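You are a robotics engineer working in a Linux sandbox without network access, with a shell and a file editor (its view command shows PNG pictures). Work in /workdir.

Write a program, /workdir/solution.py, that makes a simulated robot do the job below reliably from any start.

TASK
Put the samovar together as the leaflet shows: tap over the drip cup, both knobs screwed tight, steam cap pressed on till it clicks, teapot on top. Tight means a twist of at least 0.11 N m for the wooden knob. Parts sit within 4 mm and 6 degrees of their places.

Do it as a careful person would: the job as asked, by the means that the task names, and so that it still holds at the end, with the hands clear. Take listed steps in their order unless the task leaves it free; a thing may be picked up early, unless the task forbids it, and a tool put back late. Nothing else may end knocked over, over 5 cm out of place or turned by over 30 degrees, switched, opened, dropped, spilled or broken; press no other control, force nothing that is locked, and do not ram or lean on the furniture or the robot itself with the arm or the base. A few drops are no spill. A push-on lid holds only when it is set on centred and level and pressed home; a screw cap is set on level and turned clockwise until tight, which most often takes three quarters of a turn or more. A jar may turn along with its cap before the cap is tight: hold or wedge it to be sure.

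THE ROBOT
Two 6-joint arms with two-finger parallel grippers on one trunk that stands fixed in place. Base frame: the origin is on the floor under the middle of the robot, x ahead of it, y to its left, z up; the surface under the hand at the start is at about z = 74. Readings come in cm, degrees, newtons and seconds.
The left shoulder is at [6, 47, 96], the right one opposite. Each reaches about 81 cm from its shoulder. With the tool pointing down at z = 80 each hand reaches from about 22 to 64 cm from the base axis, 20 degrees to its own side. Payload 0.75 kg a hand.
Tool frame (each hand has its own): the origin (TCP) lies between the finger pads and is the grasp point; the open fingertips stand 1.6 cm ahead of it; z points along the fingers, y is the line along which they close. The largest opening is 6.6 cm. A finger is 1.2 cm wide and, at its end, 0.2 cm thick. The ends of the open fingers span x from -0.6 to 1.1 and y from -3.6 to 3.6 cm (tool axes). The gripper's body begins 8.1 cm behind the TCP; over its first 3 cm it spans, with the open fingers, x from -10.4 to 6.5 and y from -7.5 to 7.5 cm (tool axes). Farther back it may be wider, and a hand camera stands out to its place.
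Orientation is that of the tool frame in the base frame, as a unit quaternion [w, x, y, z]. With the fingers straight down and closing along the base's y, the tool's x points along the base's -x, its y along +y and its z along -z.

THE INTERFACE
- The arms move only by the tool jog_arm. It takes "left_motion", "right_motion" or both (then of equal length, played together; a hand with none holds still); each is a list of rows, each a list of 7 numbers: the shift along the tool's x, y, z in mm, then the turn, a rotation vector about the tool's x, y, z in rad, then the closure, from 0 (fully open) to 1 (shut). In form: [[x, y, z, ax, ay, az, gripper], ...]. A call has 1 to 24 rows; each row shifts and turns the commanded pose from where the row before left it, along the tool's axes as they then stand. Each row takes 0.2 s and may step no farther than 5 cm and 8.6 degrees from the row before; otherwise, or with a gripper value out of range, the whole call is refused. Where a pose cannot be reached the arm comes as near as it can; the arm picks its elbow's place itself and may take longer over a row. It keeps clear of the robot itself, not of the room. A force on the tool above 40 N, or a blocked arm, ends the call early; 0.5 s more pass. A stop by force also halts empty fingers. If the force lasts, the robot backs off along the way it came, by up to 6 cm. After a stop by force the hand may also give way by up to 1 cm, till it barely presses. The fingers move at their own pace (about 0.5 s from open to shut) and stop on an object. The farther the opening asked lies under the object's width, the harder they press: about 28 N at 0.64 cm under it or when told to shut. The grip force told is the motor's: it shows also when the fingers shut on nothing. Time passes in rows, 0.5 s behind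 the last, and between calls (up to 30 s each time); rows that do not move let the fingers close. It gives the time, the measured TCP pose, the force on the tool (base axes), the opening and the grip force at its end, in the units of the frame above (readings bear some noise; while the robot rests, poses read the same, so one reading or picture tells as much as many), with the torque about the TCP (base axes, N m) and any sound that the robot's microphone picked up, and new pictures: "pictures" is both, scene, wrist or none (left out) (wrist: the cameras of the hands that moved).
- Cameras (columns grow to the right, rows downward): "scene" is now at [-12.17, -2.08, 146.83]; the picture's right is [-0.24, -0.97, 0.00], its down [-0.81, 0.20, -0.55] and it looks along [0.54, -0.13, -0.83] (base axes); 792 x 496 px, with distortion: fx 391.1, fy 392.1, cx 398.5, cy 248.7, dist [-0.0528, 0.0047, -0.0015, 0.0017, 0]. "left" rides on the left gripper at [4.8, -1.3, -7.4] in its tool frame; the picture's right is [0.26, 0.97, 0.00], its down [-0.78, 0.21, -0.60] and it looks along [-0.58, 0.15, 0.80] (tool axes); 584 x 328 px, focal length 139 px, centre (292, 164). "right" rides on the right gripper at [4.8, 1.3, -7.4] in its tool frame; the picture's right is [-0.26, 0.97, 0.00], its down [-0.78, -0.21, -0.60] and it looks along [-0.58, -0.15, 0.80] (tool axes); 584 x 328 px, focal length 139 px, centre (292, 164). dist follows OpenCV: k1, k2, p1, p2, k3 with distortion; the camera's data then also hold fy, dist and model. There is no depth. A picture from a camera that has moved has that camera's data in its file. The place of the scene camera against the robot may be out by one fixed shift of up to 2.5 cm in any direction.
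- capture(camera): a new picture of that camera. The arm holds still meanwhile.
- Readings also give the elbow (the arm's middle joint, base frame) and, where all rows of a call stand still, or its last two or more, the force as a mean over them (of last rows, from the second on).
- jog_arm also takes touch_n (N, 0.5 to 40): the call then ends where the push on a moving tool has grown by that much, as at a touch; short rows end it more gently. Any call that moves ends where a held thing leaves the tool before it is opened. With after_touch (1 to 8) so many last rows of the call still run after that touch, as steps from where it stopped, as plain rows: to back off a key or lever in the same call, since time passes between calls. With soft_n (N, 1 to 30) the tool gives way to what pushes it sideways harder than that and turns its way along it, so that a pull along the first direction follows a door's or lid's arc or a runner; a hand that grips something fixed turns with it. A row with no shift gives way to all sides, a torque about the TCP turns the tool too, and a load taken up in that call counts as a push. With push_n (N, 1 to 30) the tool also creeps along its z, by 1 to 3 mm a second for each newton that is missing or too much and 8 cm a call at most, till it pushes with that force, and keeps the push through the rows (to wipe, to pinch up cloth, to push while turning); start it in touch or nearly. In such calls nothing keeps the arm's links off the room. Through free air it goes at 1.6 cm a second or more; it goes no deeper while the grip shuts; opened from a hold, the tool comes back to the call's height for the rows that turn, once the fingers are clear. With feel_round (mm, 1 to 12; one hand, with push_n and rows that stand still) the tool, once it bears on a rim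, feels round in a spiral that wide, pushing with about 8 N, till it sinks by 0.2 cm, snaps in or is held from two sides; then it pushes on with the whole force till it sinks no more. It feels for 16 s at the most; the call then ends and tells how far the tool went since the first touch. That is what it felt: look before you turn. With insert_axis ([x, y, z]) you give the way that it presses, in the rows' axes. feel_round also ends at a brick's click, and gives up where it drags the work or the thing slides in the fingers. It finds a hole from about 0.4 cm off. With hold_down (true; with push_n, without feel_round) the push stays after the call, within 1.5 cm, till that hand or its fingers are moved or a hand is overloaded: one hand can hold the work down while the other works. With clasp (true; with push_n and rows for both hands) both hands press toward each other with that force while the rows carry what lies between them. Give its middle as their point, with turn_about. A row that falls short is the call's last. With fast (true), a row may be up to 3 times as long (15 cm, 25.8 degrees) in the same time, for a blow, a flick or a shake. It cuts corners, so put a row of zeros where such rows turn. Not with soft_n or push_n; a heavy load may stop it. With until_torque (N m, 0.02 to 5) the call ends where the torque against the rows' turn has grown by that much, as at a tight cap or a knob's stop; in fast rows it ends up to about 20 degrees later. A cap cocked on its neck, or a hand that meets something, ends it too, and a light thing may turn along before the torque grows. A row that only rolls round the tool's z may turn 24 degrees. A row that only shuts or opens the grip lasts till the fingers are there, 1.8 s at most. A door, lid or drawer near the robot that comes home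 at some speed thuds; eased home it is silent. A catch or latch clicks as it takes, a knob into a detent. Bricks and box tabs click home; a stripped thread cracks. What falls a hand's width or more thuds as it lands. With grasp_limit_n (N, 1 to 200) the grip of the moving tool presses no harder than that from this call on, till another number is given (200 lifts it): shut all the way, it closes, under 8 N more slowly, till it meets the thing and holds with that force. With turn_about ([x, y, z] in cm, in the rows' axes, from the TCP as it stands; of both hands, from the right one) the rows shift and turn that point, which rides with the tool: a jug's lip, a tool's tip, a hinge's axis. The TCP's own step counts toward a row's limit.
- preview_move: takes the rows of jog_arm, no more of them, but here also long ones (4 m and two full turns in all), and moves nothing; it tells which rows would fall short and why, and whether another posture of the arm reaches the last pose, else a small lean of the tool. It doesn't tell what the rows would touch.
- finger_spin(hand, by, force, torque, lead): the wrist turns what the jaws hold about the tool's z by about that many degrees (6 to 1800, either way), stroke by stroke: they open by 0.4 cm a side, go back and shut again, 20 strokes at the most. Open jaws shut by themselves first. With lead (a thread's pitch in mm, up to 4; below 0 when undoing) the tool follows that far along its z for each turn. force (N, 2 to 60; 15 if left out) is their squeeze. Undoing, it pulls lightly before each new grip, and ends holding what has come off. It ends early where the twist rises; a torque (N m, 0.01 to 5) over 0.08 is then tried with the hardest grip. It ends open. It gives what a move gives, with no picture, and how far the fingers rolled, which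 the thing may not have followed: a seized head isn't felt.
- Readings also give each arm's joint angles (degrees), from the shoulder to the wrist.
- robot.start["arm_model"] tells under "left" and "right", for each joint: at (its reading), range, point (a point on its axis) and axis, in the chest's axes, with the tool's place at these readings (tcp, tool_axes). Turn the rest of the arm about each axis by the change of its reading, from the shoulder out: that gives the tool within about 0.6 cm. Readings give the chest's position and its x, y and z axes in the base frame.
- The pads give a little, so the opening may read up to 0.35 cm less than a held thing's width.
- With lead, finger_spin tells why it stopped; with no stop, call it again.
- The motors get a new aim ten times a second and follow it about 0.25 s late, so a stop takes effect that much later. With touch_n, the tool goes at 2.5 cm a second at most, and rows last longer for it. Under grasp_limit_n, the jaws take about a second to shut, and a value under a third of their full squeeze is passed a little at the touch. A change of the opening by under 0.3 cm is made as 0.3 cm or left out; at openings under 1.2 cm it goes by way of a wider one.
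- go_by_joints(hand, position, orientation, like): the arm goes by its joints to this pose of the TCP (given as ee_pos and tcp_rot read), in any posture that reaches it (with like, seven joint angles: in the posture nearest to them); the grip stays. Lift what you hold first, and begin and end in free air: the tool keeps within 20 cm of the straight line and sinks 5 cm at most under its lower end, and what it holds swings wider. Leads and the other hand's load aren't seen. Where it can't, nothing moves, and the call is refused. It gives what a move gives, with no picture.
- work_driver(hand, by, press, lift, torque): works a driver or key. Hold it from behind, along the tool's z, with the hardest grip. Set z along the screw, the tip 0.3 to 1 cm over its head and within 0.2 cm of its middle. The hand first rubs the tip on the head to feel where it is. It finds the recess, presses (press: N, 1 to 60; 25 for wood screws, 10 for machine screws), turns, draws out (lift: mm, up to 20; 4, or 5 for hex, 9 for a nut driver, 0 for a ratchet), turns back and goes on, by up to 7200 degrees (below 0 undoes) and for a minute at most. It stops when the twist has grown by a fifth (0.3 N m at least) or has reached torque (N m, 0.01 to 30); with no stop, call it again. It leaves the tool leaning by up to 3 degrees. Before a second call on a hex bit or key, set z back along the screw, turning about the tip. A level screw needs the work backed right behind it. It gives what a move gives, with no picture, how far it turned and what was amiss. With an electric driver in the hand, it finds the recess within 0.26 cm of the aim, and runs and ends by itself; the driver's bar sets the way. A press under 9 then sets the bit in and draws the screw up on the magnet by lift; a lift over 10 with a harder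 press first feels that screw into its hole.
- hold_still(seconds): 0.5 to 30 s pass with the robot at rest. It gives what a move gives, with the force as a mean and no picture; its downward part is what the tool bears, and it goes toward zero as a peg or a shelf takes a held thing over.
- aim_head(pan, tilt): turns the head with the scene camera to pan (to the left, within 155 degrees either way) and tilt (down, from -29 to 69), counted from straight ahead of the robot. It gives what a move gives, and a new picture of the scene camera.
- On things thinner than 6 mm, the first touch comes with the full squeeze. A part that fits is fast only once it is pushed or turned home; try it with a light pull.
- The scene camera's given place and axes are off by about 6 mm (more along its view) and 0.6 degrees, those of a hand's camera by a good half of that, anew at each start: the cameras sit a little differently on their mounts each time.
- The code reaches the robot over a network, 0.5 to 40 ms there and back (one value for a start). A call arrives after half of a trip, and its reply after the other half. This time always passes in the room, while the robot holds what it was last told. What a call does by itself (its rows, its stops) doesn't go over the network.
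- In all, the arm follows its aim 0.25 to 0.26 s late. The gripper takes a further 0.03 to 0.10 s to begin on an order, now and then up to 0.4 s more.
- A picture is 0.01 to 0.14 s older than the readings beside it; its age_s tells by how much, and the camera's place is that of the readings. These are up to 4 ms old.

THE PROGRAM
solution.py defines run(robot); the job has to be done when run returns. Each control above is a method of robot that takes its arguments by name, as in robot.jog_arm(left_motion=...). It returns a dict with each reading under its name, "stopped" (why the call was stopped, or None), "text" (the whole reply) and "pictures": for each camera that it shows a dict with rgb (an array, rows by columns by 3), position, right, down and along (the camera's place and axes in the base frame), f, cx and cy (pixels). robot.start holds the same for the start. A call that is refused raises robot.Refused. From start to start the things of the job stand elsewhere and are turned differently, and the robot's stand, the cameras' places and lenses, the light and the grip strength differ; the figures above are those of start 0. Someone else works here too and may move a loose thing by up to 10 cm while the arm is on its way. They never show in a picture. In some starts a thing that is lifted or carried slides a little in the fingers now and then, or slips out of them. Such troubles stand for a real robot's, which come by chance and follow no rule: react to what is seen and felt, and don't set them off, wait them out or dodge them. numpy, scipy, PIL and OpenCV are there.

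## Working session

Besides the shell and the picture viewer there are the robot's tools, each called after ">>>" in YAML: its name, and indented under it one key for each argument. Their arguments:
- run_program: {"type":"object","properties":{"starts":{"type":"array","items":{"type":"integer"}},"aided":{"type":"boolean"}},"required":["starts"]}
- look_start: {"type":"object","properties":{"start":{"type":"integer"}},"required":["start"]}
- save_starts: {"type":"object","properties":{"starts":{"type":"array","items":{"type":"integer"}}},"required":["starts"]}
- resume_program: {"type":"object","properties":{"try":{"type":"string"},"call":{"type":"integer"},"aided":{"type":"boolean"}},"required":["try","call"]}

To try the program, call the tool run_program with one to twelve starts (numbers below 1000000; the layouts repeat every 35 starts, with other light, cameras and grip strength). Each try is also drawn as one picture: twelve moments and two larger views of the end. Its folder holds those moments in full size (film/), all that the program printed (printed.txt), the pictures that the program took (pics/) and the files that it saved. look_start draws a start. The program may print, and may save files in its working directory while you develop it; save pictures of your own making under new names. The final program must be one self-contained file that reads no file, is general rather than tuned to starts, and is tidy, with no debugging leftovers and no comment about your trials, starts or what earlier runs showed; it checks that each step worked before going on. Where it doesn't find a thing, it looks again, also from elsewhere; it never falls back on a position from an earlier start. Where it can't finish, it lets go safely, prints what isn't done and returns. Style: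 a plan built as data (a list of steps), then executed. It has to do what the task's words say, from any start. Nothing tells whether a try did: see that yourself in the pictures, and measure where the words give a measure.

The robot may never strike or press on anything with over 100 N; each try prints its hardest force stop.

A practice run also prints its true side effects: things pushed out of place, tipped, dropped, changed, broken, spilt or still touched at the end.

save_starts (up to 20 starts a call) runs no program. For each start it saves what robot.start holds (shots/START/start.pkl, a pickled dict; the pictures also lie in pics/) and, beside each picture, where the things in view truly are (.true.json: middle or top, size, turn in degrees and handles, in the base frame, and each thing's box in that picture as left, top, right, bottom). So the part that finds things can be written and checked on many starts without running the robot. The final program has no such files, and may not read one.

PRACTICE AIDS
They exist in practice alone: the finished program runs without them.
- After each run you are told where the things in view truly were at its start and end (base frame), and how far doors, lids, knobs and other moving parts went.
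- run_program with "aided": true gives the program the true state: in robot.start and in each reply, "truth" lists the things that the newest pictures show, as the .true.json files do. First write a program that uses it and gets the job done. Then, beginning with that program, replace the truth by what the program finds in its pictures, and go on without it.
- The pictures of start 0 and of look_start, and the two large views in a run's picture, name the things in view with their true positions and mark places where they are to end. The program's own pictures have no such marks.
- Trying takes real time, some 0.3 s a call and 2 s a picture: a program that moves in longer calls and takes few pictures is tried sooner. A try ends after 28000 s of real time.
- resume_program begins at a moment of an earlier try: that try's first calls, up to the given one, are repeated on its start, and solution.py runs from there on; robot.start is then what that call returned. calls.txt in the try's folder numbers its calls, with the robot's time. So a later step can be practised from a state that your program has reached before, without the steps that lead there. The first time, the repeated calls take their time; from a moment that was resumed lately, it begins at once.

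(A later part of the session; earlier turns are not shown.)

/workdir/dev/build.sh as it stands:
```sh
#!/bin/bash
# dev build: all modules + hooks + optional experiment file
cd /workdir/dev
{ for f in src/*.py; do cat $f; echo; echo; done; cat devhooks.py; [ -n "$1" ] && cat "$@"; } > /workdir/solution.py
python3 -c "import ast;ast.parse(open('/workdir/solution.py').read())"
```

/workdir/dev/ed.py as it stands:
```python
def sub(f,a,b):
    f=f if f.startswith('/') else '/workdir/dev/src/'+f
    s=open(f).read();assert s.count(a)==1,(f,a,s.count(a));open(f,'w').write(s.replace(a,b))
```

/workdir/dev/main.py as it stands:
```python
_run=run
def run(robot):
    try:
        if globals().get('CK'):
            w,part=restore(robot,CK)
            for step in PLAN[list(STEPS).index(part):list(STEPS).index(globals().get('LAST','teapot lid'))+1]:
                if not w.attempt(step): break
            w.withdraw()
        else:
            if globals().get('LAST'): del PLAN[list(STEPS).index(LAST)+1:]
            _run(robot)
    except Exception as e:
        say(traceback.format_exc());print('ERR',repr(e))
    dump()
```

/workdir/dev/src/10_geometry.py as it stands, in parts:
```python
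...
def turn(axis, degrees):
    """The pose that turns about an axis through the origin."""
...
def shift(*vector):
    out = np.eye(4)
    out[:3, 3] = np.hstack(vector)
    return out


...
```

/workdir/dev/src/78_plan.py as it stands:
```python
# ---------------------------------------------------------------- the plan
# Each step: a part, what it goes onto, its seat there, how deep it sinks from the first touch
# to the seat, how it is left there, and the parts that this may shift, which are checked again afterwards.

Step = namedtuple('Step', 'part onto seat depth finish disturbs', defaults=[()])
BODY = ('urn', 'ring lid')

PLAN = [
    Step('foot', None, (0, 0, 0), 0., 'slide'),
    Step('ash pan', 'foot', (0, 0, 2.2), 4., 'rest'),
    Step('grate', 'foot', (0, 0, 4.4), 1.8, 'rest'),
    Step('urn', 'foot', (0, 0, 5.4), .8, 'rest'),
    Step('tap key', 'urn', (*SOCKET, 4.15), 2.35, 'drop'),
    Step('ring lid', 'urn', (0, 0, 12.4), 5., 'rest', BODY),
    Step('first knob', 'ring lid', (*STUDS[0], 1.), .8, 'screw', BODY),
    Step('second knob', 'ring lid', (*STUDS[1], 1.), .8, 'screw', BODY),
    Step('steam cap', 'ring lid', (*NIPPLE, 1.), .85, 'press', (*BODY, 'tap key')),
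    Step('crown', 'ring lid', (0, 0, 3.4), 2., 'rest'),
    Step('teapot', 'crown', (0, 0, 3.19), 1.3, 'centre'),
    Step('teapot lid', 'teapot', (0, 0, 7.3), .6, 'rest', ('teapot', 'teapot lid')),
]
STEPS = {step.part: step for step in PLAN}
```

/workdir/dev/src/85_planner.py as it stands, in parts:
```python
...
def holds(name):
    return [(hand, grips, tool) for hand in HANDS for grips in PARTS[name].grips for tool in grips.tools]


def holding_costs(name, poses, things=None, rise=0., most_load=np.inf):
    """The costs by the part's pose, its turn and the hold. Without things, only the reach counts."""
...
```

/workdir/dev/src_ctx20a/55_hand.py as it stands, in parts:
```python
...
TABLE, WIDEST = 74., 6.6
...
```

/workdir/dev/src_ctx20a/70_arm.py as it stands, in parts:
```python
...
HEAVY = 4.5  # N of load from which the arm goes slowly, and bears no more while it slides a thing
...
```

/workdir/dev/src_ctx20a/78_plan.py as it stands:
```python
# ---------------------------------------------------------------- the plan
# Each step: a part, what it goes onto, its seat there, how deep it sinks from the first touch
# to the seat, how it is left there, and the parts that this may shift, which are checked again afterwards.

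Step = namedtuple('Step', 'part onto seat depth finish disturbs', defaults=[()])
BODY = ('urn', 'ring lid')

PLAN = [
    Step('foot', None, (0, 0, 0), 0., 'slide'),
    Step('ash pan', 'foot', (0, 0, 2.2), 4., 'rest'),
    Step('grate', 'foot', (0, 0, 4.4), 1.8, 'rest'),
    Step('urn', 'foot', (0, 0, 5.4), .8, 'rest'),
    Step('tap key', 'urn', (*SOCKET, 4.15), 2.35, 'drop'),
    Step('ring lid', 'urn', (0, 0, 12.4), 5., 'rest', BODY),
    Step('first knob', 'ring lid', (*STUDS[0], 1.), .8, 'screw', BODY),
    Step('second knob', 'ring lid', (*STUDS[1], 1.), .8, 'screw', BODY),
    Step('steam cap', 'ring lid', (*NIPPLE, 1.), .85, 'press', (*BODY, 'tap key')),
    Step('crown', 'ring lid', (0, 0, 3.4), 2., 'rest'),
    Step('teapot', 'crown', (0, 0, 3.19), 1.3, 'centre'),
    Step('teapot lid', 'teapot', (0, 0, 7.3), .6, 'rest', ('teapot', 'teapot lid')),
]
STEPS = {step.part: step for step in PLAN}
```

```bash
cd /workdir/dev && cat src/85_planner.py | grep -v '#dev' | cut -c1-190
```

```text
# ---------------------------------------------------------------- planner
# A hold is a hand with one of a part's grips. Costs tell how awkward a hold is; inf where it can't be had.

Leg = namedtuple('Leg', 'cost hand grips grip goal final')
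NO_LEG = Leg(np.inf, *[None] * 5)
RELAY_COST, WAITING_COST = 4., 20.
RELAY_WEIGHTS = {'urn': 3, 'tap key': 2, 'ring lid': 1.5}
HANDOVER_WEIGHTS = {'urn': 5, 'first knob': .8, 'second knob': .8}
STUD_REACH, EASY_REACH = 54., 61.
MOST_MOVED = 12.  # cm that a missing part may be from where it was last seen
PLACES = np.random.default_rng(0).uniform((22, -56, -180), (60, 56, 180), (1800, 3))


def reach_costs(hand, tools, rise, opening, load):
    """For an arm that comes straight down to each tool pose."""
    balls, tilts = hand_balls(opening), np.degrees(np.arccos(np.clip(-tools[..., 2, 2], -1, 1)))
    handy = (abs(tools[..., 2, 1]) < .14) & (tilts < 60)
    handy[handy] = (tools[handy][:, 2, :3] @ balls[:, :3].T - balls[:, 3]).min(1, initial=0) + tools[handy][:, 2, 3] > TABLE + .05
    joints = solve(hand, np.array([tools[handy], raised(tools[handy], rise)]))
    slack = leeway(joints).min(0)
    costs = np.full(tilts.shape, np.inf)
    costs[handy] = (np.where(slack > 3, 2.5 * np.exp(-slack / 7), np.inf) + .5 * (tilts[handy] / 40) ** 2
                    + .2 * (joints[0, :, 3] / 45) ** 2)
    if load > HEAVY:
        excess = torques(hand, joints[0], load)[:, 1] - MOST_TORQUE
        costs[handy] += np.where(excess < 0, 3 * np.exp(excess / .4), np.inf)
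    return costs


def room_costs(hand, tools, rise, opening, things):
    """For the open hand that comes straight down to each tool pose among things."""
    joints = solve(hand, np.array([raised(tools, height) for height in np.linspace(0, rise, 3)]))
    points, radii = arm_balls(hand, joints, hand_balls(opening))
    gaps = clearance(points, radii, things, False, 2.5).min(0)
    return np.where((gaps > .1) & (clearance(points[0], radii, []) > .05), 3 * np.exp(-gaps / .6), np.inf)


def swing_costs(hand, tools, others):
    """A slanted hand that rolls far between two poses tilts its load on the way, and a heavy one swings in the fingers."""
    roll = solve(hand, tools)[..., 3::2].sum(-1) - solve(hand, others)[..., 3::2].sum(-1)
    tilts = np.degrees(np.arccos(np.clip(-tools[..., 2, 2], -1, 1)))
    return np.where(tilts * (1 - np.cos(np.radians(roll) / 2)) > 13, np.inf, 0)


def heavy(name):
    return PARTS[name].grips[0].load > HEAVY


def carrying_costs(name, poses, other):
    """The costs by pose and hold of carrying a part between each pose and the other one."""
    if not heavy(name):
        return np.zeros((len(poses), 1))
    return np.hstack([swing_costs(hand, poses[:, None] @ grips.tools, other @ grips.tools)
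                      for hand, grips in itertools.product(HANDS, PARTS[name].grips)])


def holds(name):
    return [(hand, grips, tool) for hand in HANDS for grips in PARTS[name].grips for tool in grips.tools]


def holding_costs(name, poses, things=None, rise=0., most_load=np.inf):
    """The costs by the part's pose, its turn and the hold. Without things, only the reach counts."""
    turned, tables = poses[:, None] @ turn(Z, PARTS[name].turns), []
    for hand, grips in itertools.product(HANDS, PARTS[name].grips):
        tools, height = turned[:, :, None] @ grips.tools, max(rise, grips.rise)
        costs = reach_costs(hand, tools, height, grips.opening, min(grips.load, most_load))
        if things is not None and np.isfinite(costs).any():
            costs[np.isfinite(costs)] += room_costs(hand, tools[np.isfinite(costs)], height, grips.opening, things)
        tables.append(costs + grips.drawback)
    return np.concatenate(tables, -1)


def seating_costs(name, seat, things):
    costs = holding_costs(name, seat[None], things, STEPS[name].depth + 2.5)[0]
    if STEPS[name].finish == 'screw':
        costs[:, [tool[2, 2] > -.999 for _, _, tool in holds(name)]] = np.inf
    return costs


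def cheapest_route(stops, ends):
    """The cost, the first hold and the rows of the cheapest way on from row 0.

    For each place, stops holds the costs by hold, and ends the cost of going from there straight to the seat.
    """
    worth = ends
    for _ in range(3):
        arrivals = stops + RELAY_COST + worth[:, None]
        departures = stops + arrivals[1:].min(0)
        worth = np.minimum(ends, departures.min(1))
    rows = [0]
    while worth[rows[-1]] < ends[rows[-1]]:
        rows.append(1 + arrivals[1:, departures[rows[-1]].argmin()].argmin())
    return worth[0], departures[0].argmin(), rows


def make_leg(name, cost, hold, picks, puts, goal, final):
    """The leg with this hold, turned as suits best at its two ends."""
    hand, grips, tool = holds(name)[hold]
    first, last = (PARTS[name].turns[costs[:, hold].argmin()] for costs in (picks, puts))
    return Leg(cost, hand, grips, turn(Z, first) @ tool, goal @ turn(Z, last - first), final)


def slid(start, end, shares):
    step = between(start, end) * [1, 1, 0, 0, 0, 1]
    return np.array([nudge(start, step * share) for share in shares])


def gaps_to(name, poses, things, enough=4.):
    """How near a part would come to things in each of these poses; below 0 also where it would cover one."""
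    balls, middles = shape_balls(PARTS[name].shape), np.reshape([middle_of(*thing) for thing in things], (-1, 3))
    covering = shape_gaps(PARTS[name].shape, apply(inv(poses), middles)).min(-1, initial=enough)
    return np.minimum(covering, clearance(apply(poses, balls[:, :3]), balls[:, 3], things, False, enough))


def stacked(name, site):
    """Where a part ends if the foot stands at site."""
    step = STEPS[name]
    return site if step.onto is None else stacked(step.onto, site) @ shift(step.seat)


class Planner(Surveyor):
    """Chooses where the samovar is built, and how each part gets there."""

    def __init__(self, robot):
        super().__init__(robot)
        self.site, self.done, self.failed = None, [], []

    def loose(self):
        return [name for name in STEPS if name not in self.done]

    def reopen(self, name):
        self.done = [other for other in self.done if other != name]

    def seat(self, name):
        """Where a part is to end, reckoned from what is in place under it."""
        step = STEPS[name]
        if step.onto is None:
            return self.site
        return (self.belief.pose(step.onto) if step.onto in self.done else self.seat(step.onto)) @ shift(step.seat)

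    def foot_astray(self):
        """Whether the foot, set up but not yet under the urn, has left its site."""
        if 'foot' not in self.done or 'urn' in self.belief.riders('foot'):
            return False
        moved = between(self.site, self.belief.pose('foot'))
        return 'foot' not in self.known or norm(moved[:2]) > 2 or abs(moved[5]) > np.radians(10)

    def standing_costs(self, name, poses):
        """A part's base has to be on the table, and the rest of it had better be over it."""
        points = shape_balls(PARTS[name].shape)[:, :3]
        base, whole = (apply(poses, some[cv2.convexHull(np.float32(some[:, :2]), returnPoints=False)[:, 0]])
                       for some in (points[points[:, 1] > -6.5], points))
        firm, ahead = self.table_margins(base) > 1, whole[..., 0].min(-1) - PLATFORM_FRONT
        costs = .4 * np.maximum(-self.table_margins(whole), 0) + np.maximum(2 - ahead, 0)
        return np.where(firm & (ahead > 1), costs, np.inf)

    def sliding_costs(self, name, goals, room):
        """What it takes to slide a part to each goal and to clear so much room round it."""
        paths = np.array([slid(self.belief.pose(name), goal, np.linspace(.1, 1, 8)) for goal in goals])
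        costs = self.standing_costs(name, paths[:, 2:]).max(1)
        costs[norm(goals - self.belief.pose(name), axis=(1, 2)) < .01] = 0
        for other, (shape, pose) in zip(self.known, self.things()):
            if other not in (name, *self.belief.riders(name)):
                swept = gaps_to(name, paths, [(shape, pose)]).min(1) < 1.5
                covered = norm(goals[:, :2, 3] - pose[:2, 3], axis=1) < room + shape.radius
                weight = RELAY_WEIGHTS.get(other, 1) if other in self.loose() else 20
                costs += RELAY_COST * weight * (swept | covered & (other not in ('ash pan', 'grate', 'urn', 'leaflet'))) * (shape is not KNOB)
        return costs

    def building_cost(self, site, picks):
        """What it takes to bring all parts onto a foot at this site."""
        cost, things = 0, self.things(STEPS) + [(FOOT, site)]
        for name in self.loose()[1:]:
            puts = seating_costs(name, stacked(name, site), things).min(0)
            own_side = np.repeat(np.isfinite(picks[name]).reshape(2, -1).any(1), len(puts) // 2)
            relay = RELAY_COST * (RELAY_WEIGHTS.get(name, 1) + ~own_side * HANDOVER_WEIGHTS.get(name, .2)) + min(picks[name].min(), 5)
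            cost += (np.minimum(picks[name], relay) + puts).min()
            things = things + [(PARTS[name].shape, stacked(name, site))]
            if np.isinf(cost):
                break
        return cost

    def pair_knobs(self, site):
        """Give each knob the stud on its side."""
        knobs = [step.part for step in PLAN if step.finish == 'screw' and step.part in self.loose()]
        sides = np.array([(self.belief.pose(name)[1, 3], stacked(name, site)[1, 3]) for name in knobs])
        if len(knobs) == 2 and np.diff(sides, axis=0).prod() < 0:
            self.belief.swap(*knobs)

    def choose_site(self, reluctance):
        """Choose the place for the foot at which all can be done with the least ado. False: it stands there.

        Any slide costs at least reluctance, and a very short one is no choice, since the foot would not follow it.
        """
        start = self.belief.pose('foot')
        grid = np.array(list(itertools.product(np.arange(27, 52.), np.arange(-24, 25., 2), range(-165, 166, 15))))
        sites = np.vstack([start[None], placed_at(grid + [0, 0, heading(start[:3, 0])], UPRIGHT)])
        shoulders = np.array([SHOULDERS[hand][:2] for hand in HANDS])
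        reaches = norm(apply(sites, np.c_[STUDS + [SOCKET], [0] * 3])[..., None, :2] - shoulders, axis=-1).min(-1)
        ways = norm(grid[:, :2] - start[:2, 3], axis=1) + abs(grid[:, 2]) / .9
        effort = np.r_[0, np.where(ways > 1.5, reluctance + ways / 10, np.inf)]
        effort += np.exp((reaches - STUD_REACH - [0, 0, 4]) / .7).sum(1)
        guess = self.standing_costs('foot', sites)
        for name in self.loose()[1:]:
            shoulder = shoulders[norm(shoulders - self.belief.pose(name)[:2, 3], axis=1).argmin()]
            excess = norm(sites[:, :2, 3] - shoulder, axis=1) - EASY_REACH + 4 * (name == 'urn')
            guess += np.clip(excess / 2, 0, RELAY_COST) * RELAY_WEIGHTS.get(name, 1)
        best = np.union1d(np.argsort(effort + guess)[:400], 0)
        guess[best] -= self.standing_costs('foot', sites[best]).clip(0, 99)
        effort[best] += self.sliding_costs('foot', sites[best], 13)
        self.pair_knobs(start)
        picks = {name: holding_costs(name, self.lifting_place(name)[None], self.things(STEPS))[0].min(0) for name in STEPS}
        costs = {}
        for k in [0, *best[np.argsort((effort + guess)[best])][:60]]:
            if len(costs) < 14 or np.isinf(min(costs.values())):
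                costs[k] = effort[k] + self.building_cost(sites[k], picks)
        if np.isinf(min(costs.values())):
            raise Trouble('no place on the table is fit to build on')
        self.site = sites[min(costs, key=costs.get)]
        self.pair_knobs(self.site)
        return min(costs, key=costs.get) > 0

    def lifting_place(self, name):
        """Where a part is best lifted from: where it stands or, for a heavy one that is too far out, a place nearby."""
        start = self.belief.pose(name)
        if not heavy(name):
            return start
        steps = np.array([(0, 0, 0)] + list(itertools.product(range(-12, 1, 2), range(-8, 9, 2), [0])))
        goals = np.array([shift(step) @ start for step in steps])
        costs = holding_costs(name, goals).min((1, 2))
        costs[1:] += 2 + norm(steps[1:], axis=1) / 10 + self.sliding_costs(name, goals[1:], -np.inf)
        return goals[costs.argmin()]

    def spots(self, name, without=()):
        """Free places on the table for a part, upright or no farther from that than it is now, and what speaks against each."""
        pose = self.belief.pose(name)
        poses = placed_at(PLACES, UPRIGHT)
        rests = [rest for rest in PARTS[name].rests + PARTS[name].falls if 45 < lean(rest) < lean(pose) + 10]
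        if self.toppled[name]:
            rests = [rest for rest in rests if abs(wrap(heading(rest[2]) - heading(pose[2]))) < 15]
        for k, rest in enumerate(rests):
            poses[k::3] = placed_at(PLACES[k::3], rest)
        margins = self.table_margins(apply(poses, shape_balls(PARTS[name].shape)[:, :3]))
        gaps = gaps_to(name, poses, self.things([name, *without]), 8)
        costs = 2 * np.exp(-gaps / 3) + 3 * np.exp(-margins / 7) + norm(poses[:, :3, 3] - pose[:3, 3], axis=1) / 150
        if self.missing():
            costs += MOST_MOVED - gaps_to(name, poses, [(PARTS[lost].shape, self.belief.pose(lost)) for lost in self.missing()], MOST_MOVED)
        free = np.flatnonzero(np.minimum(gaps, margins) > 2)[:400]
        return poses[free], costs[free]

    def retry_costs(self, name):
        """By a part's turn and the hold: what speaks against taking it from about a tool pose that has failed before."""
        tools = self.belief.pose(name) @ turn(Z, PARTS[name].turns)[:, None] @ np.array([tool for _, _, tool in holds(name)])
        return sum(2 * np.exp(-norm((tools - tool) * [1, 1, 1, .3], axis=(-1, -2)) ** 2) for tool in self.failed)

    def next_leg(self, name, without=(), keep_clear=()):
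        """The first leg of the cheapest way to a part's seat.

        The last leg is planned for the time when the part's turn comes, and starts outside keep_clear; where
        no such leg can be had, the part only waits outside it, within reach. A toppled part is first stood up.
        """
        earlier = list(itertools.takewhile(lambda other: other != name, self.loose()))
        built = [(PARTS[other].shape, self.seat(other)) for other in earlier]
        now, then = self.things([name, *without]), self.things([name, *without, *earlier]) + built
        puts = seating_costs(name, self.seat(name), self.things(self.loose()) + built if earlier else now)

        def last_legs(poses, costs):
            gaps = gaps_to(name, poses, built + list(keep_clear))[:, None]
            ready = (gaps > 1.2) & ((poses[:, 2, 2:3] > .95) | (not self.toppled[name]))
            crowding = np.where(ready, 3 * np.exp((1.2 - gaps) / .7), np.inf)
            onward = carrying_costs(name, poses, self.seat(name)) + puts.min(0)
            return costs.min(1) + crowding + np.minimum(onward, WAITING_COST if keep_clear else np.inf)

        start = self.belief.pose(name)[None]
        picks = holding_costs(name, start, then) + self.retry_costs(name)
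        direct = last_legs(start, picks).min()
        last = make_leg(name, direct, last_legs(start, picks).argmin(), picks[0], puts, self.seat(name), True)
        if direct < RELAY_COST + puts.min() + 2 or np.isinf(puts.min()):
            return last if np.isfinite(direct) else NO_LEG
        spots, drawbacks = self.spots(name, without)
        spots, drawbacks = np.vstack([start, spots]), np.r_[0, drawbacks]
        stops = holding_costs(name, spots) + drawbacks[:, None, None] / 2
        ends, unsure, rows = last_legs(spots, stops).min(1), set(range(len(spots))), [0]
        swings = carrying_costs(name, spots, start)
        while unsure & set(rows):
            for row in unsure & set(rows):
                extra = drawbacks[row] / 2 if row else self.retry_costs(name)
                stops[row] = holding_costs(name, spots[row, None], now)[0] + extra
                ends[row] = last_legs(spots[row, None], holding_costs(name, spots[row, None], then) + extra).min()
                unsure.remove(row)
            cost, hold, rows = cheapest_route(stops.min(1) + swings, ends)
        if len(rows) > 1:
            return make_leg(name, cost, hold, stops[0], stops[rows[1]], spots[rows[1]], False)
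        return last if np.isfinite(direct) else NO_LEG

    def slide_leg(self, name, goal, without=()):
        """The leg that slides a part as far toward a goal as one grip allows."""
        start, around = self.belief.pose(name), self.things([name, *without])
        for share in (1, .7, .5, .3, .2):
            path = slid(start, goal, np.linspace(0, share, 5))
            worst = holding_costs(name, path, around, most_load=HEAVY).max(0) + self.retry_costs(name)
            if worst.min() < 6:
                break
        return make_leg(name, worst.min(), worst.min(0).argmin(), worst, worst, path[-1], share == 1)

    def leg_aside(self, name, leg):
        """The leg to a free place on the table for a part that is in the hand, away from the end of the leg that has failed."""
        spots, costs = self.spots(name)
        tools = spots @ leg.grip
        costs += RELAY_COST * (norm(spots[:, :2, 3] - leg.goal[:2, 3], axis=1) < 8)
        costs += reach_costs(leg.hand, tools, leg.grips.rise, leg.grips.opening, leg.grips.load)
        if heavy(name):
            costs += swing_costs(leg.hand, tools, self.arms[leg.hand].tool)
        near = np.isfinite(costs)
        if near.any():
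            costs[near] += room_costs(leg.hand, tools[near], leg.grips.rise, leg.grips.opening, self.things([name]))
        if np.isinf(costs.min(initial=np.inf)):
            raise Trouble(f'no room to put the {name} down')
        return leg._replace(goal=spots[costs.argmin()], final=False)

    def blocker(self, name, plan, room):
        """A loose part in a room (shape, pose) that has to go before plan(without) finds a leg for this one, if there is any."""
        gaps = {other: gaps_to(other, self.belief.pose(other)[None], [room])[0] for other in self.loose() if other not in (name, 'foot')}
        others = sorted((other for other in gaps if gaps[other] < 1.2),
                        key=lambda other: norm((self.belief.pose(other) - room[1])[:2, 3]) - PARTS[other].shape.radius)
        for count, other in enumerate(others, 1):
            if np.isfinite(plan(others[:count]).cost):
                return other
        return None
```

```bash
cd /workdir/dev && cat g.sh; head -3 ../runs/070_start358/calls.txt | cut -c1-200; grep -v "spot \|turn " ../runs/070_start358/say.txt | cut -c1-170 | tail -90
```

```text
#!/bin/bash
# g.sh RUN a b [spot regex] [exclude regex]: compact log between calls a and b
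f=$(ls -d /workdir/runs/$1*|head -1)/say.txt
awk -v a=$2 -v b=$3 -v sp="${4:-NOPE}" -v ex="${5:-inch|dip |pins|locate|  find|twin|TURN|sprang|  drag |opened|  width|SOUND|  press}" '{n=substr($1,2)+0} n>=a&&n<=b{ if ($2=="spot") {if ($0~sp) print} else if ($0!~ex) print}' $f | sed 's/\[ */[/g; s/  */ /g; s/ \]/]/g; s/true-fit/tf/; s/belief-err/be/; s/TRUE z \[[^]]*\]/T/' | cut -c1-${W:-175}
1 1.8 s go_by_joints
2 3.6 s go_by_joints
3 4.7 s aim_head
[235]       inch [ 0.03  0.19 -0.31  0.08 -0.    0.33] want [ 0.14  0.    0.5   0.   -0.45  0.  ] got [ 0.2  -0.    0.71  0.03 -0.65  0.08]
[236]   pick foot left miss [-0.08 -0.11 -0.14 -0.    0.01  0.  ] [-32.93  52.55  58.31 -15.82  52.29  50.42] TRUE z [74.0, 80.2] c [64.0, 14.4, 77.1] tilt 0 yaw 123.0 be
[238]   width 1.27
[240]   drag [ 9.52 -7.44  0.06  0.05 -1.06 -1.18] 1.3 [7.5, -4.7, -3.1]
[241]   drag [ 4.77 -4.23  0.26 -0.67 -0.36  0.22] 0.6 [5.6, -4.0, -0.2]
[242]   drag [ 0.41 -0.65  0.28 -0.45 -0.83 -0.36] 0.57 [5.9, -4.5, -0.2]
[243]   drag [ 0.19 -0.41  0.31 -0.4  -1.01 -0.28] 0.57 [6.1, -4.8, -2.2]
[244]   drag [ 0.16 -0.38  0.33 -0.74 -1.16 -0.47] 0.55 [4.4, -4.0, -0.7]
[246]   opened [ 0.16  0.36  0.34 -0.56 -1.65 -0.23]
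[248]   dragged [ 0.21 -0.08  0.   -0.07 -0.05 -1.13] TRUE z [74.0, 80.2] c [50.5, 24.7, 77.1] tilt 0 yaw 121.0 belief-err [-0.24  0.26 -0.02]
[248] STEP ash pan t 451.2
[248] LEG ash pan left cost 1.5 True [36.  0. 74.] -> [45. 22. 76.] yaw 136 lean 0 tilt 0
[256]   pick ash pan left miss [ 0.08  0.02  0.11 -0.   -0.   -0.  ] [ -57.42   55.34   58.21   -1.11   64.78 -142.94] TRUE z [74.0, 76.0] c [36.4, -0.1, 75.0] tilt 0 yaw
[258]   width 1.05
[261]   in hand [-0.09 -0.02 -0.    0.64  0.17  0.27] TRUE z [77.4, 79.5] c [36.4, -0.3, 78.5] tilt 1 yaw -168.0 belief-err [-0.02  0.25 -0.06]
[261]   safe way True
[267]       inch [-0.05  0.16 -0.04  0.1   0.06 -0.28] want [0.13 0.   0.   0.   0.31 0.36] got [ 0.02 -0.06 -0.24 -0.24  1.06  0.74]
[268]       inch [ 0.19  0.08 -0.2  -0.15 -0.7   0.31] want [ 0.    0.22  0.    0.48 -0.46 -0.49] got [-0.01  0.05 -0.05  0.29 -0.55 -0.49]
[269]       inch [-0.05  0.13 -0.18 -0.07 -0.11 -0.02] want [0.1  0.28 0.   0.   0.   0.1 ] got [ 0.    0.27  0.01 -0.02 -0.1   0.13]
[270]       inch [-0.02  0.11  0.05 -0.16 -0.27  0.1 ] want [0.1  0.   0.   0.   0.15 0.  ] got [ 0.01  0.01 -0.15  0.03  0.12 -0.26]
[271]       inch [-0.07  0.12 -0.01 -0.16 -0.24 -0.14] want [0.08 0.   0.   0.   0.27 0.2 ] got [ 0.1   0.01  0.01 -0.01 -0.   -0.02]
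[272]       inch [-0.1   0.05  0.   -0.16 -0.25 -0.27] want [0.   0.   0.   0.   0.26 0.24] got [-0.01 -0.01 -0.03  0.02  0.39  0.06]
[272]   settled [ 0.17 -0.1   4.52 -0.05 -0.1   0.2 ] TRUE z [80.6, 82.7] c [45.5, 21.7, 81.7] tilt 1 yaw -166.0 belief-err [-0.15  0.15  0.  ]
[273]       dip 0.2 0.38 F -0.18
[274]       dip 0.4 0.55 F -0.09
[275]       dip 0.6 0.57 F 0.33
[276]       dip 0.8 0.90 F -0.19
[277]       dip 1.0 1.04 F 0.26
[277]   poke [0. 0.] True [-0.    0.04  3.48  0.66  1.04  0.17] TRUE z [79.5, 81.8] c [45.4, 21.8, 80.6] tilt 2 yaw -166.0 belief-err [-0.23  0.19  0.07]
[277]   sunk 0.52
[283]       dip 0.2 0.21 F 0.48
[284]       dip 0.4 0.29 F 0.54
[284]   down [-0.09  0.05  0.22  0.23  0.25  0.23]
[286]   opened [-0.03 -0.11 -0.    0.26  0.76  0.39]
[288]   placed ash pan [-0.03  0.02  0.02  0.04  0.03  0.28] TRUE z [76.2, 78.2] c [45.4, 21.8, 77.2] tilt 0 yaw -166.0 belief-err [-0.24  0.18  0.  ]
[288]   yaw doubt ash pan 2.5722119179032474
[288]   misfit ash pan [ 0.03  0.02  0.02 -0.   -0.06 15.2 ] TRUE z [76.2, 78.2] c [45.4, 21.8, 77.2] tilt 0 yaw -166.0 belief-err [-0.24  0.18  0.  ]
[288]   aside 0.023081175864942183
[288] STEP grate t 510.8
[288] LEG grate left cost 0.7 True [43.  4. 74.] -> [45. 22. 78.] yaw -59 lean 0 tilt 10
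[297]       inch [ 0.14  0.07 -0.06  0.21 -0.12 -0.31] want [0.   0.   0.   0.43 0.   0.  ] got [ 0.03  0.   -0.    0.54 -0.02 -0.25]
[297]   pick grate left miss [-0.01 -0.05 -0.06 -0.    0.   -0.01] [-50.12  49.51  69.42   0.62  49.2   -2.48] TRUE z [74.0, 76.8] c [43.0, 3.8, 75.4] tilt 0 yaw 151.0 be
[299]   width 1.1
[302]   in hand [-0.17  0.    0.07  0.03 -0.16  0.52] TRUE z [77.0, 79.8] c [43.1, 3.7, 78.4] tilt 0 yaw 151.0 belief-err [-0.09  0.3   0.06]
[302]   safe way True
[307]   settled [ 0.18 -0.06  2.16 -0.3  -0.37  0.  ] TRUE z [80.4, 83.3] c [45.6, 21.7, 81.9] tilt 0 yaw 92.0 belief-err [-0.26  0.24  0.06]
[308]       dip 0.2 0.10 F -0.03
[309]       dip 0.4 0.16 F -0.17
[310]       dip 0.6 0.53 F -0.86
[311]       dip 0.8 0.70 F -0.3
[312]       dip 1.0 0.80 F 0.18
[313]       dip 1.2 1.20 F -0.4
[313]   poke [0. 0.] True [-0.19  0.14  0.97  0.41  1.03 -0.16] TRUE z [79.2, 82.2] c [45.3, 21.9, 80.7] tilt 1 yaw 92.0 belief-err [-0.33  0.25  0.06]
[313]   sunk 0.83
[315]       dip 0.2 0.16 F -0.29
[316]       dip 0.4 0.38 F -0.44
[317]       dip 0.6 0.52 F -0.34
[317]   down [-0.08  0.03  0.17  0.06  0.61 -0.22]
[319]   opened [-0.01  0.24  0.07 -0.16  0.49  0.37]
[321]   placed grate [-0.03  0.    0.01  0.01  0.11 -0.23] TRUE z [78.4, 81.2] c [45.3, 21.8, 79.8] tilt 0 yaw 92.0 belief-err [-0.17  0.2   0.01]
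[321]   yaw doubt grate 1.823525892126566
[321]   misfit grate [  0.02   0.03   0.01  -0.1   -0.14 178.84] TRUE z [78.4, 81.2] c [45.3, 21.8, 79.8] tilt 0 yaw 92.0 belief-err [-0.17  0.2   0.01]
[321]   aside 0.019561381022372232
[321] STEP urn t 556.9
[321] LEG first knob left cost 6.6 False [52. 42. 74.] -> [45. 54. 74.] yaw -46 lean 0 tilt 15
[324] VANISHED urn
[324]    find urn
[324]     locate -1.00 0.00 None
[324] TROUBLE not in sight: urn
[325] STEP urn t 568.0
[328]    find urn
[328]     locate 0.62 0.65 [78.55 43.36 73.99]
[328]     twin urn 68.5081378846307
[328] TROUBLE no way leads the urn to its seat
[330] STEP urn t 586.2
[330] TROUBLE no way leads the urn to its seat
[330] STEP urn t 586.2
[330] TROUBLE no way leads the urn to its seat
[330] STEP urn t 586.2
[330] TROUBLE no way leads the urn to its seat
[331] STEP urn t 586.2
[331] TROUBLE no way leads the urn to its seat
[331] STEP urn t 586.2
[331] TROUBLE no way leads the urn to its seat
[331] STEP urn t 586.2
[331] TROUBLE no way leads the urn to its seat
[332] STEP urn t 586.2
[332] TROUBLE no way leads the urn to its seat
[332] STEP urn t 586.2
[332] TROUBLE no way leads the urn to its seat
```

```bash
cd /workdir/dev && cat src/95_job.py | grep -v '#dev' | cut -c1-190; cat ck.sh; grep -n "URN_GRIPS\|'urn':" -A3 src/75_grips.py src/78_plan.py | cut -c1-200 | head -30
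```

```text
# ---------------------------------------------------------------- the job

TRIES = 10
ELBOW_ROOM = Shape(20, [], [(0, 0, 13, 0, 20)])
BETWEEN_HANDS = (48, 0)
LONGEST_HAUL = 5.5  # cm


class Builder(Worker):
    """Carries out the steps of the plan."""

    def unblock(self, name, plan, keep_clear, depth):
        """Move aside a part that leaves plan no room for this one, where it is or where it changes hands. False: there is none."""
        for place in (self.belief.pose(name)[:2, 3], BETWEEN_HANDS):
            room = ELBOW_ROOM, shift(place, TABLE)
            other = self.blocker(name, plan, room) if depth < 2 else None
            if other:
                self.stage(other, keep_clear + [room], depth + 1)
                return True
        return False

    def stage(self, name, keep_clear, depth=0, insist=True):
        """Move a part till it can be taken straight to its seat when its turn comes; returns that last leg."""
        def plan(without=()):
            return self.next_leg(name, without, keep_clear)

        for _ in range(6):
            if PARTS[name].shape is CAP and name in self.handled and not self.belief.parents[name]:
                self.inspect(name)
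            leg = plan()
            if leg.final or np.isinf(leg.cost) and not insist:
                return leg
            if np.isfinite(leg.cost):
                self.carry(name, leg)
            elif not np.allclose(self.lifting_place(name), self.belief.pose(name)):
                self.slide(name, self.lifting_place(name), keep_clear, depth)
            elif not self.unblock(name, plan, keep_clear, depth):
                break
        raise Trouble(f'no way leads the {name} to its seat')

    def stage_all(self, name, path, keep_clear):
        """Clear a part's path, and make sure that it will put no other part out of reach."""
        for other in self.loose():
            pose = self.belief.pose(other)
            if other not in (name, 'foot'):
                in_the_way = gaps_to(name, path, [(PARTS[other].shape, pose)]).min() < 1.2
                self.stage(other, keep_clear, insist=in_the_way or name != 'foot')

    def haul(self, name, goal, keep_clear, depth):
        """Slide a part toward a goal with one grip."""
        def plan(without=()):
            return self.slide_leg(name, goal, without)

        for _ in range(4):
            leg = plan()
            if np.isfinite(leg.cost):
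                return self.drag(name, leg)
            if not self.unblock(name, plan, keep_clear, depth):
                break
        raise Trouble(f'no room to take hold of the {name}')

    def slide(self, name, goal, keep_clear=(), depth=0):
        """Clear a part's path and slide it along; a heavy one tips by and by between the pads, so it is gripped anew on the way."""
        path = slid(self.belief.pose(name), goal, np.linspace(0, 1, 16))
        keep_clear = list(keep_clear) + [(PARTS[name].shape, pose) for pose in path]
        if depth == 0:
            self.stage_all(name, path, keep_clear)
        way = (goal - self.belief.pose(name))[:3, 3]
        count = 1 + heavy(name) * int(norm(way) / LONGEST_HAUL)
        for _ in range(count):
            self.haul(name, goal if count == 1 else shift(way / count) @ self.belief.pose(name), keep_clear, depth)

    def set_up(self, name):
        """Slide the foot till it stands where both hands can build on it."""
        for count in range(7):
            if not self.choose_site(5 + 1.5 * count):
                return self.done.append(name)
            self.slide(name, self.site)
        raise Trouble(f'the {name} does not follow')

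    def bring(self, name):
        for rider in self.belief.riders(name):
            self.reopen(rider)
            self.stage(rider, [])
        if name in self.twins and PARTS[name].turns == ONE_WAY:
            self.overlook()
        if name == 'urn':
            self.stage_all(name, self.seat(name)[None], [(URN, self.seat(name))])
        on_its_stud = STEPS[name].finish == 'screw' and self.belief.parents[name] == STEPS[name].onto
        (self.screw_on if on_its_stud else self.carry)(name, self.stage(name, []))

    def seated(self, name, strictness):
        """Whether a part is down on its seat, however it is turned."""
        step = STEPS[name]
        if self.belief.parents[name] != step.onto or step.finish in ('screw', 'press'):
            return name in self.fastened
        unsure = PARTS[name].turns == ONE_WAY and self.belief.turn_doubt(name, step.onto) > 1.3
        if step.finish == 'centre' or unsure:
            self.overlook()
        offset = inv(self.seat(name)) @ self.belief.pose(name)
        if (offset[2, 3] > .45 or lean(offset) > 4.5 or norm(offset[:2, 3]) > 1.2) and not self.belief.riders(name):
            return False
        self.rest_on_seat(name)
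        aside = norm((self.belief.pose(name) - self.seat(name))[:2, 3])
        return step.finish != 'centre' or aside < .4 * max(strictness, .75 if self.belief.riders(name) else .6)

    def turned(self, name):
        """A part's turn against the samovar, whose heading lies between those of its foot and its urn."""
        part, urn = (turn_from(self.belief.pose('foot'), self.belief.pose(each)) for each in (name, 'urn'))
        return part - .67 * urn * ('urn' in self.done)

    def askew(self, name):
        """By how many degrees a seated part is turned from how it ought to be."""
        turns = PARTS[name].turns
        return 0 if turns == ANY_TURN else min(wrap(self.turned(name) - np.array(turns)), key=abs)

    def put(self, name):
        """Bring a part to its seat, and set it right there, to within a share of what the task allows. False: it was so."""
        self.reopen(name)
        for count, strictness in enumerate((.5, .5, .65, .8, 1)):
            if not self.seated(name, strictness):
                self.bring(name)
            elif abs(self.askew(name)) > 6 * strictness or name in self.shaken:
                self.slide(name, self.belief.pose(name) @ turn(Z, -self.askew(name)), depth=2)
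            else:
                if PARTS[name].turns == ANY_TURN:
                    self.belief.offsets[name] = self.belief.offsets[name] @ turn(Z, -self.turned(name))
                self.done.append(name)
                return count > 0
        raise Trouble(f'the {name} does not sit well')

    def do(self, step):
        if self.missing():
            self.survey()
        if self.foot_astray():
            self.reopen('foot')
        if 'foot' not in self.done:
            self.set_up('foot')
        if step.onto in self.loose():
            self.put(step.onto)
        if step.onto:
            self.put(step.part)
        for _ in range(4):
            if not any([self.put(name) for name in step.disturbs]):
                return
        raise Trouble('setting one part right keeps turning another')

    def attempt(self, step):
        """Carry out a step, mending what goes wrong on the way. False: it can't be done."""
        for tries in range(TRIES):
            try:
                if tries:
                    self.recover()
                if tries % 3 == 2:
                    self.overlook()
                self.do(step)
                return True
            except (Trouble, LinAlgError) as trouble:
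                print(f'{step.part}: {trouble}')
        return False

    def withdraw(self):
        """End with both hands empty and parked; what can't be put aside is lowered till it touches, and let go."""
        for tries in range(TRIES):
            try:
                if self.held and tries > 2:
                    (name, leg), self.held = self.held, None
                    self.arms[leg.hand].dip(self.belief.pose(name)[2, 3] - TABLE)
                self.recover()
                for hand in HANDS:
                    self.park(hand)
                return
            except Trouble as trouble:
                print(f'withdrawing: {trouble}')


def run(robot):
    builder = Builder(robot)
    for step in PLAN:
        if not builder.attempt(step):
            break
    builder.withdraw()
    undone = builder.loose()
    print('Not done: ' + ', '.join(undone) if undone else 'The samovar is put together.')
#!/bin/bash
# ck.sh RUNDIR N [LAST]: last.py that restores checkpoint N
python3 - "$@" <<'P'
import sys,base64,zlib
b=base64.b64encode(zlib.compress(open(f'/workdir/runs/{sys.argv[1]}/ck{sys.argv[2]}.pkl','rb').read())).decode()
open('/workdir/dev/last.py','w').write(f"import base64,zlib\nLOG.extend([None]*{sys.argv[2]})\nCK=zlib.decompress(base64.b64decode('{b}'))\n"+(f"LAST={sys.argv[3]!r}\n" if len(sys.argv)>3 else ''))
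P
src/75_grips.py:72:    'urn': URN_PART,
src/75_grips.py-73-    'foot': Part(FOOT, 'brass', ONE_WAY, [on_wall(FOOT, 3.9, 5.1, .6, 2.6, azimuths=FLATS, load=3.),
src/75_grips.py-74-                                          on_wall(FOOT, 3.9, 5.8, .6, 2.6, azimuths=FLATS, load=3., drawback=2.),
src/75_grips.py-75-                                          grips(FOOT, shift(CUP, 2.5) @ turn(Z, FLATS), 5.2, WIDEST, load=1., drawback=5.5)]),
```

```bash
cd /workdir/dev && cp -r src src_ctx21a && ls ../runs/070_start358/*.pkl | xargs -n1 basename | tr '\n' ' '; cat > e_.py <<'E'
from ed import sub
sub('85_planner.py',"itertools.product(range(-12, 1, 2), range(-8, 9, 2), [0])","itertools.product(range(-24, 1, 2), range(-8, 13, 2), [0])")
E
python3 e_.py; sed -n 1,60p lib.py | cut -c1-160; grep -n "CK" -B2 -A14 main.py | head -70; grep -n "URN_PART =" -A6 src/75_grips.py
```

```text
ck0.pkl ck248.pkl ck288.pkl ck321.pkl ck325.pkl ck330.pkl ck331.pkl ck332.pkl log.pkl import glob,sys
for f in sorted(glob.glob('/workdir/dev/src/*.py'))+['/workdir/dev/devhooks.py']: exec(compile(open(f).read(),f,'exec'))
from mont import montage
def say(*a): pass
SH={n:(KNOB if n=='knob' else PARTS[n].shape) for n in TN.values()}
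def load(run):
    d=glob.glob(f'/workdir/runs/{run}*')[0];return pickle.load(open(d+'/log.pkl','rb'))
def mask(p,tool,w):
    for hull, side in itertools.product(FINGER_HULLS, (1, -1)):
        c=apply(tool,(np.array(hull)+Y*w/2)*[1,side,1]);cv2.fillConvexPoly(p.free,cv2.convexHull(np.clip(p.project(c),-3e3,3e3).astype(np.int32)),0)
    p.free=cv2.erode(p.free,np.ones((5,5)));p.free[285:]=0
def truecam(r,h,P0,mount,skip=()):
    p=Picture(r['pictures'][h],P0.copy());mask(p,P0@inv(mount),r[h+'_width'])
    A=[(SH[TN[t['name']]],tpose(t),t) for t in r['truth'] if t['name'] in TN]
    T=[(s,g) for s,g,t in A if t['tilt'] in (0,92) and norm(g[:3,3]-P0[:3,3])<60 and TN[t['name']] not in skip]
    def marks():
        L=[placed_marks(p,s,g,[(a,b) for a,b,_ in A if b is not g]) for s,g in T];return [np.concatenate(x) for x in zip(*L)]
    if not T or len(marks()[0])<60: return None
    for reach,blur in ((9,2.5),(7,2.),(5,1.5),(4,1.5),(3,1.),(2,.7),(1.5,.7),(1.5,.7)):
        P,px,nr,ti=marks();off,pl=edge_offsets(p,px,nr,ti,reach,blur);J=-pixel_slopes(p,P,nr,p.pose[:3,3]);e=off*.4
        for _ in range(5):
            w=pl/(1+(e/(.3*reach))**2)**2;H=J.T*w@J+np.diag([1,1,1,300,300,300]);d=np.linalg.solve(H,J.T*w@off);e=off-J@d
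        p.pose=nudge(p.pose,d)
    return p.pose,(pl*np.exp(-(e/.8)**2)).mean(),len(P),H
def mounts(LOGV,start):
    r=pickle.load(open(f'/workdir/shots/{start%35}/start.pkl','rb'))
    M={}
    for i,name,camera,cp,pose,_,_,_ in LOGV:
        if name in HANDS: M[name]=inv(pose)@cp
    return M
2-def run(robot):
3-    try:
4:        if globals().get('CK'):
5:            w,part=restore(robot,CK)
6-            for step in PLAN[list(STEPS).index(part):list(STEPS).index(globals().get('LAST','teapot lid'))+1]:
7-                if not w.attempt(step): break
8-            w.withdraw()
9-        else:
10-            if globals().get('LAST'): del PLAN[list(STEPS).index(LAST)+1:]
11-            _run(robot)
12-    except Exception as e:
13-        say(traceback.format_exc());print('ERR',repr(e))
14-    dump()
61:URN_PART = Part(URN, 'brass', ONE_WAY, [
62-    across(URN, 15.8, 4.8, WIDEST, azimuths=FLATS, load=6.8),
63-    across(URN, 17.2, 4.8, WIDEST, azimuths=FLATS, tilts=(0, 15, 30), load=NO_LIFTING)],
64-    falls=on_belly(2.2, 42.7, (22.5, -22.5, -67.5, -112.5, -157.5, 157.5)) + on_belly(1.35, 25, (30, 150)))
65-TEAPOT_PART = Part(TEAPOT, 'white', ONE_WAY, [
66-    across(TEAPOT, 7.8, 5.45, WIDEST, azimuths=FLATS, load=1.5),
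67-    across(TEAPOT, 7.7, 5.45, WIDEST, azimuths=either_way(59, 90, 126), tilts=(20, 30, 40, 48, 56, 70, 78, 85),
```

```bash
cd /workdir/dev && sed -n 1,60p src/75_grips.py | cut -c1-170; grep -n "^URN" -A14 src/50_parts.py | cut -c1-170; cat > t_.py <<'E'
from lib import *
for d in (60,64,66,68,70,72,74,76,78):
    row=[]
    for yaw in (-163,-140,-120,20):
        p=shift(6+d,43.4,TABLE)@turn(Z,yaw)
        c=holding_costs('urn',p[None],None,most_load=HEAVY)[0].min(0)
        k=c.argmin();h=holds('urn')[k]
        row.append('%.1f t%.0f h%.1f'%(c[k],np.degrees(np.arccos(-h[2][2,2])),h[2][2,3]))
    print(d,row, 'lift %.1f'%holding_costs('urn',p[None]).min())
E
python3 t_.py
```

```text
# ---------------------------------------------------------------- grips

Grips = namedtuple('Grips', 'tools width opening rise load drawback')
ANY_TURN, ONE_WAY, UPRIGHT = tuple(range(0, 360, 15)), (0,), shift(0, 0, TABLE)
FLATS = ANY_TURN[1::2]  # the round parts have twelve sides, and keep their turn only in a grip on two of these
NO_LIFTING = 99.  # the load of a grip that serves only to slide or turn a part
# turns: those that leave the part as it was; rests: the ways in which it may be laid out; falls: those in which it may land
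Part = namedtuple('Part', 'shape tone turns grips rests falls', defaults=[[UPRIGHT], []])


def either_way(*angles):
    return sorted({sign * angle for angle in angles for sign in (1, -1)})


def grips(shape, places, width, opening, azimuths=ONE_WAY, tilts=(0, 10, 20, 30, 40, 48, 54), load=0., pad=PAD, drawback=0., headroom=3.5):
    """Tool poses in a part's frame that put the pads on both sides of a place, along its y, and clear the part."""
    tools = np.array([turn(Z, azimuth) @ place @ turn(Y, tilt) @ DOWN @ shift(-pad)
                      for place in places for azimuth in azimuths for tilt in either_way(*tilts)])
    balls = hand_balls(opening)
    tools = tools[clearance(apply(tools, balls[:, :3]), balls[:, 3], [(shape, np.eye(4))], False) > .02]
    return Grips(tools, width, opening, shape.height - places[0][2, 3] + headroom, load, drawback)


def across(shape, z, width, opening, **options):
    return grips(shape, [shift(0, 0, z)], width, opening, **options)


def on_wall(shape, radius, z, width, opening, **options):
    return grips(shape, [shift(0, radius, z), shift(0, -radius, z)], width, opening, **options)


def by_ends(shape, length, opening, **options):
    return grips(shape, shift(0, 0, length / 2) @ turn(X, (90, -90)), length, opening, tilts=(0,), **options)


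def lying(height, axis, tilt):
    return shift(0, 0, TABLE + height) @ turn(axis, tilt)


def on_belly(height, tilt, rolls):
    return list(lying(height, Y, tilt) @ turn(Z, rolls))


ALL_ROUND = (0, 15, 35, 45, 55, 70, 90, 110, 125, 135, 143)
KNOB_PART = Part(KNOB, 'brown', ANY_TURN, [
    across(KNOB, 2.3, 2.5, 4.4, tilts=ALL_ROUND, pad=PAD * Z), by_ends(KNOB, 3.6, 5.4, pad=.9 * Z)],
    rests=[UPRIGHT, lying(1.26, Y, 92)])
KEY_BY_FACES = across(KEY, 4.6, .54, 3., tilts=(0, 10, 20, 30, 40, 48, 54, 75))
BY_TIPS = dict(azimuths=(90,), pad=np.array([.3, 0, 1.25]))
SLANTED_EDGES = [shift(0, 0, 4.7) @ turn(Y, sag) @ turn(X, slant) for sag in either_way(9.5) for slant in either_way(32)]
KEY_PART = Part(KEY, 'brass', (0, 180), [
    KEY_BY_FACES, across(KEY, 4.5, 3.2, 5., tilts=(48, 54, 70, 85, 100, 120), drawback=4., **BY_TIPS),
    grips(KEY, SLANTED_EDGES, 3.3, 5., tilts=(38, 55, 72, 90, 110, 132), drawback=5.5, **BY_TIPS),
    across(KEY, 1.4, 1.1, 3., azimuths=(90,), tilts=(100, 120, 140, 152), pad=np.array([.3, 0, 1.]), drawback=5.5, headroom=.5)],
    falls=[lying(1.35, X, 99.5), lying(.44, Y, 75)])
CAP_PART = Part(CAP, 'brass', ANY_TURN, [
    across(CAP, 1.2, 1.9, 3.8, tilts=(0, 10, 20, 30, 40, 48, 54, 70, 90, 110)),
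    across(CAP, 1., 1.9, 3.8, tilts=(135, 143), pad=np.array([.15, 0, 1.])),
    by_ends(CAP, 2.1, 3.8, pad=np.array([.15, 0, 1.]), drawback=2.)],
    falls=[lying(.94, Y, 89), lying(1.79, Y, 135.5), lying(2.1, Y, 180)])
89:URN = Shape(
90-    17.8, [ring(8.05, 12.96, WARM, -1), ring(7.45, 12.96, DARK), ring(2.47, 17.8, BRIGHT), ring(2.1, 17.8, DARK),
91-           ring(1.16, 6.5, WARM, at=SOCKET), ring(.67, 6.5, DARK, at=SOCKET)],
92-    [(0, 0, 8.4, 4, 13), (0, 0, 6.8, 1.5, 4), (0, 0, 3.4, 0, 1.5), (0, 0, 2.4, 13, 17.8, 2.1), (0, -9.5, 1.2, 4.4, 5.6),
93-     (*SOCKET, 1.15, 3.5, 6.5), (0, -14, .7, 4.2, 5.5), (0, -15.1, .6, 2.2, 5)]
94-    + [(s * x, y, 1.3, 7.5, top) for s in (1, -1) for x, top in ((9.4, 9.5), (11.3, 11.4)) for y in (-2.2, 0, 2.2)],
95-    opaque=[(0, 0, 2.05, 3, 17.7), (0, 0, 7.3, 2, 12.8), (0, 0, 8., 5, 11.5)],
96-    outlines=urn_outline)
97-KEY = Shape(
98-    6.3, [], [(0, 0, .6, 0, 2.4), (0, 0, .9, 2.4, 2.8)] + [(x, 0, .35, 3 + abs(x), 6.3 - abs(x) / 2) for x in np.arange(-1.25, 1.3, .5)],
99-    opaque=[(0, 0, .8, 2.5, 2.7)] + [(x, 0, .22, 2.8 + 1.2 * abs(x), 6.1 - abs(x) / 2) for x in np.arange(-1.2, 1.3, .3)],
100-    outlines=key_outline, screen=[(0, 0, .9, 0, 3), (0, 0, 1.6, 3, 6.3)])
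101-LID = Shape(
102-    3.4, [ring(8.1, .9, WARM), ring(7.56, 1, LINE), ring(3.97, 1, LINE), ring(2.55, 3.4, DARK), ring(.27, 1.84, DARK, at=NIPPLE)],
103-    [(0, 0, 8.1, 0, 1, 2.55), (0, 0, 2.95, 1, 3.4, 2.55), (*NIPPLE, .5, 1, 1.9)] + [(*at, .3, 1, 1.7) for at in STUDS],
60 ['0.2 t20 h16.6', '0.2 t20 h16.6', '0.2 t20 h16.6', '0.2 t20 h16.6'] lift inf
64 ['0.3 t30 h18.0', '0.3 t30 h18.0', '0.3 t30 h18.0', '0.3 t30 h18.0'] lift inf
66 ['0.4 t30 h18.0', '0.4 t30 h18.0', '0.5 t30 h18.0', '0.5 t30 h18.0'] lift inf
68 ['0.6 t40 h16.5', '0.6 t40 h16.5', '0.6 t40 h16.5', '0.6 t40 h16.5'] lift inf
70 ['0.8 t40 h16.5', '0.7 t40 h16.5', '0.9 t40 h16.5', '0.8 t40 h16.5'] lift inf
72 ['0.9 t48 h16.4', '0.9 t48 h16.4', '1.0 t48 h16.4', '0.9 t48 h16.4'] lift inf
74 ['1.3 t54 h16.4', '1.3 t54 h16.4', '1.3 t54 h16.4', '1.3 t54 h16.4'] lift inf
76 ['inf t54 h16.4', 'inf t54 h16.4', 'inf t54 h16.4', 'inf t54 h16.4'] lift inf
78 ['inf t54 h16.4', 'inf t54 h16.4', 'inf t54 h16.4', 'inf t54 h16.4'] lift inf
```

```bash
cd /workdir/dev && ./ck.sh 070_start358 330 'tap key' && ./build.sh main.py last.py && echo ok
```

```text
ok
```

>>> resume_program:
  try: "070_start358"
  call: 330
  aided: true

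```text
start 358: the program ran to its end; ended at 903 s after 209 calls; force stops 0; side effects: none; picture: runs/071_start358/film.png
truly, at the start (base frame, cm): samovar foot middle [64.0, 14.4, 77.1], turned 123.0 degrees; ash pan middle [38.7, -34.0, 75.0], turned 58.0 degrees; iron grate middle [43.0, 3.8, 75.4], turned 151.0 degrees; samovar urn middle [69.0, 45.3, 82.9], turned -163.0 degrees; ring lid middle [67.5, -12.2, 75.7], turned 94.0 degrees; samovar crown middle [61.7, -38.5, 76.2], turned 4.0 degrees; small teapot middle [48.7, -38.9, 77.9], turned -90.0 degrees; small teapot lid middle [43.9, -11.9, 75.6], turned 16.0 degrees; tap key middle [49.6, 50.0, 77.1], turned -4.0 degrees; wooden knob middle [32.9, -12.7, 75.2], turned -60.0 degrees; wooden knob middle [42.4, 28.3, 75.2], turned 92.0 degrees; steam cap middle [40.2, -4.5, 75.0], turned 54.0 degrees; key block middle [40.0, 41.0, 75.1], turned -90.0 degrees
truly, at the end (base frame, cm): samovar foot middle [50.5, 24.7, 77.1], turned 121.0 degrees; samovar urn middle [48.5, 23.7, 88.3], turned 120.0 degrees; ring lid middle [67.5, -12.2, 75.7], turned 94.0 degrees; samovar crown middle [50.2, -3.5, 76.2], turned 40.0 degrees; small teapot middle [47.9, 7.2, 77.9], turned 46.0 degrees; small teapot lid middle [43.9, -11.9, 75.6], turned 16.0 degrees; tap key middle [55.8, 27.9, 86.7], turned -60.0 degrees; wooden knob middle [36.0, 8.2, 75.8], turned -172.0 degrees; wooden knob middle [45.5, 53.9, 75.8], turned -66.0 degrees; steam cap middle [40.2, -4.5, 75.0], turned 54.0 degrees; key block middle [40.0, 41.0, 75.1], turned -90.0 degrees
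```

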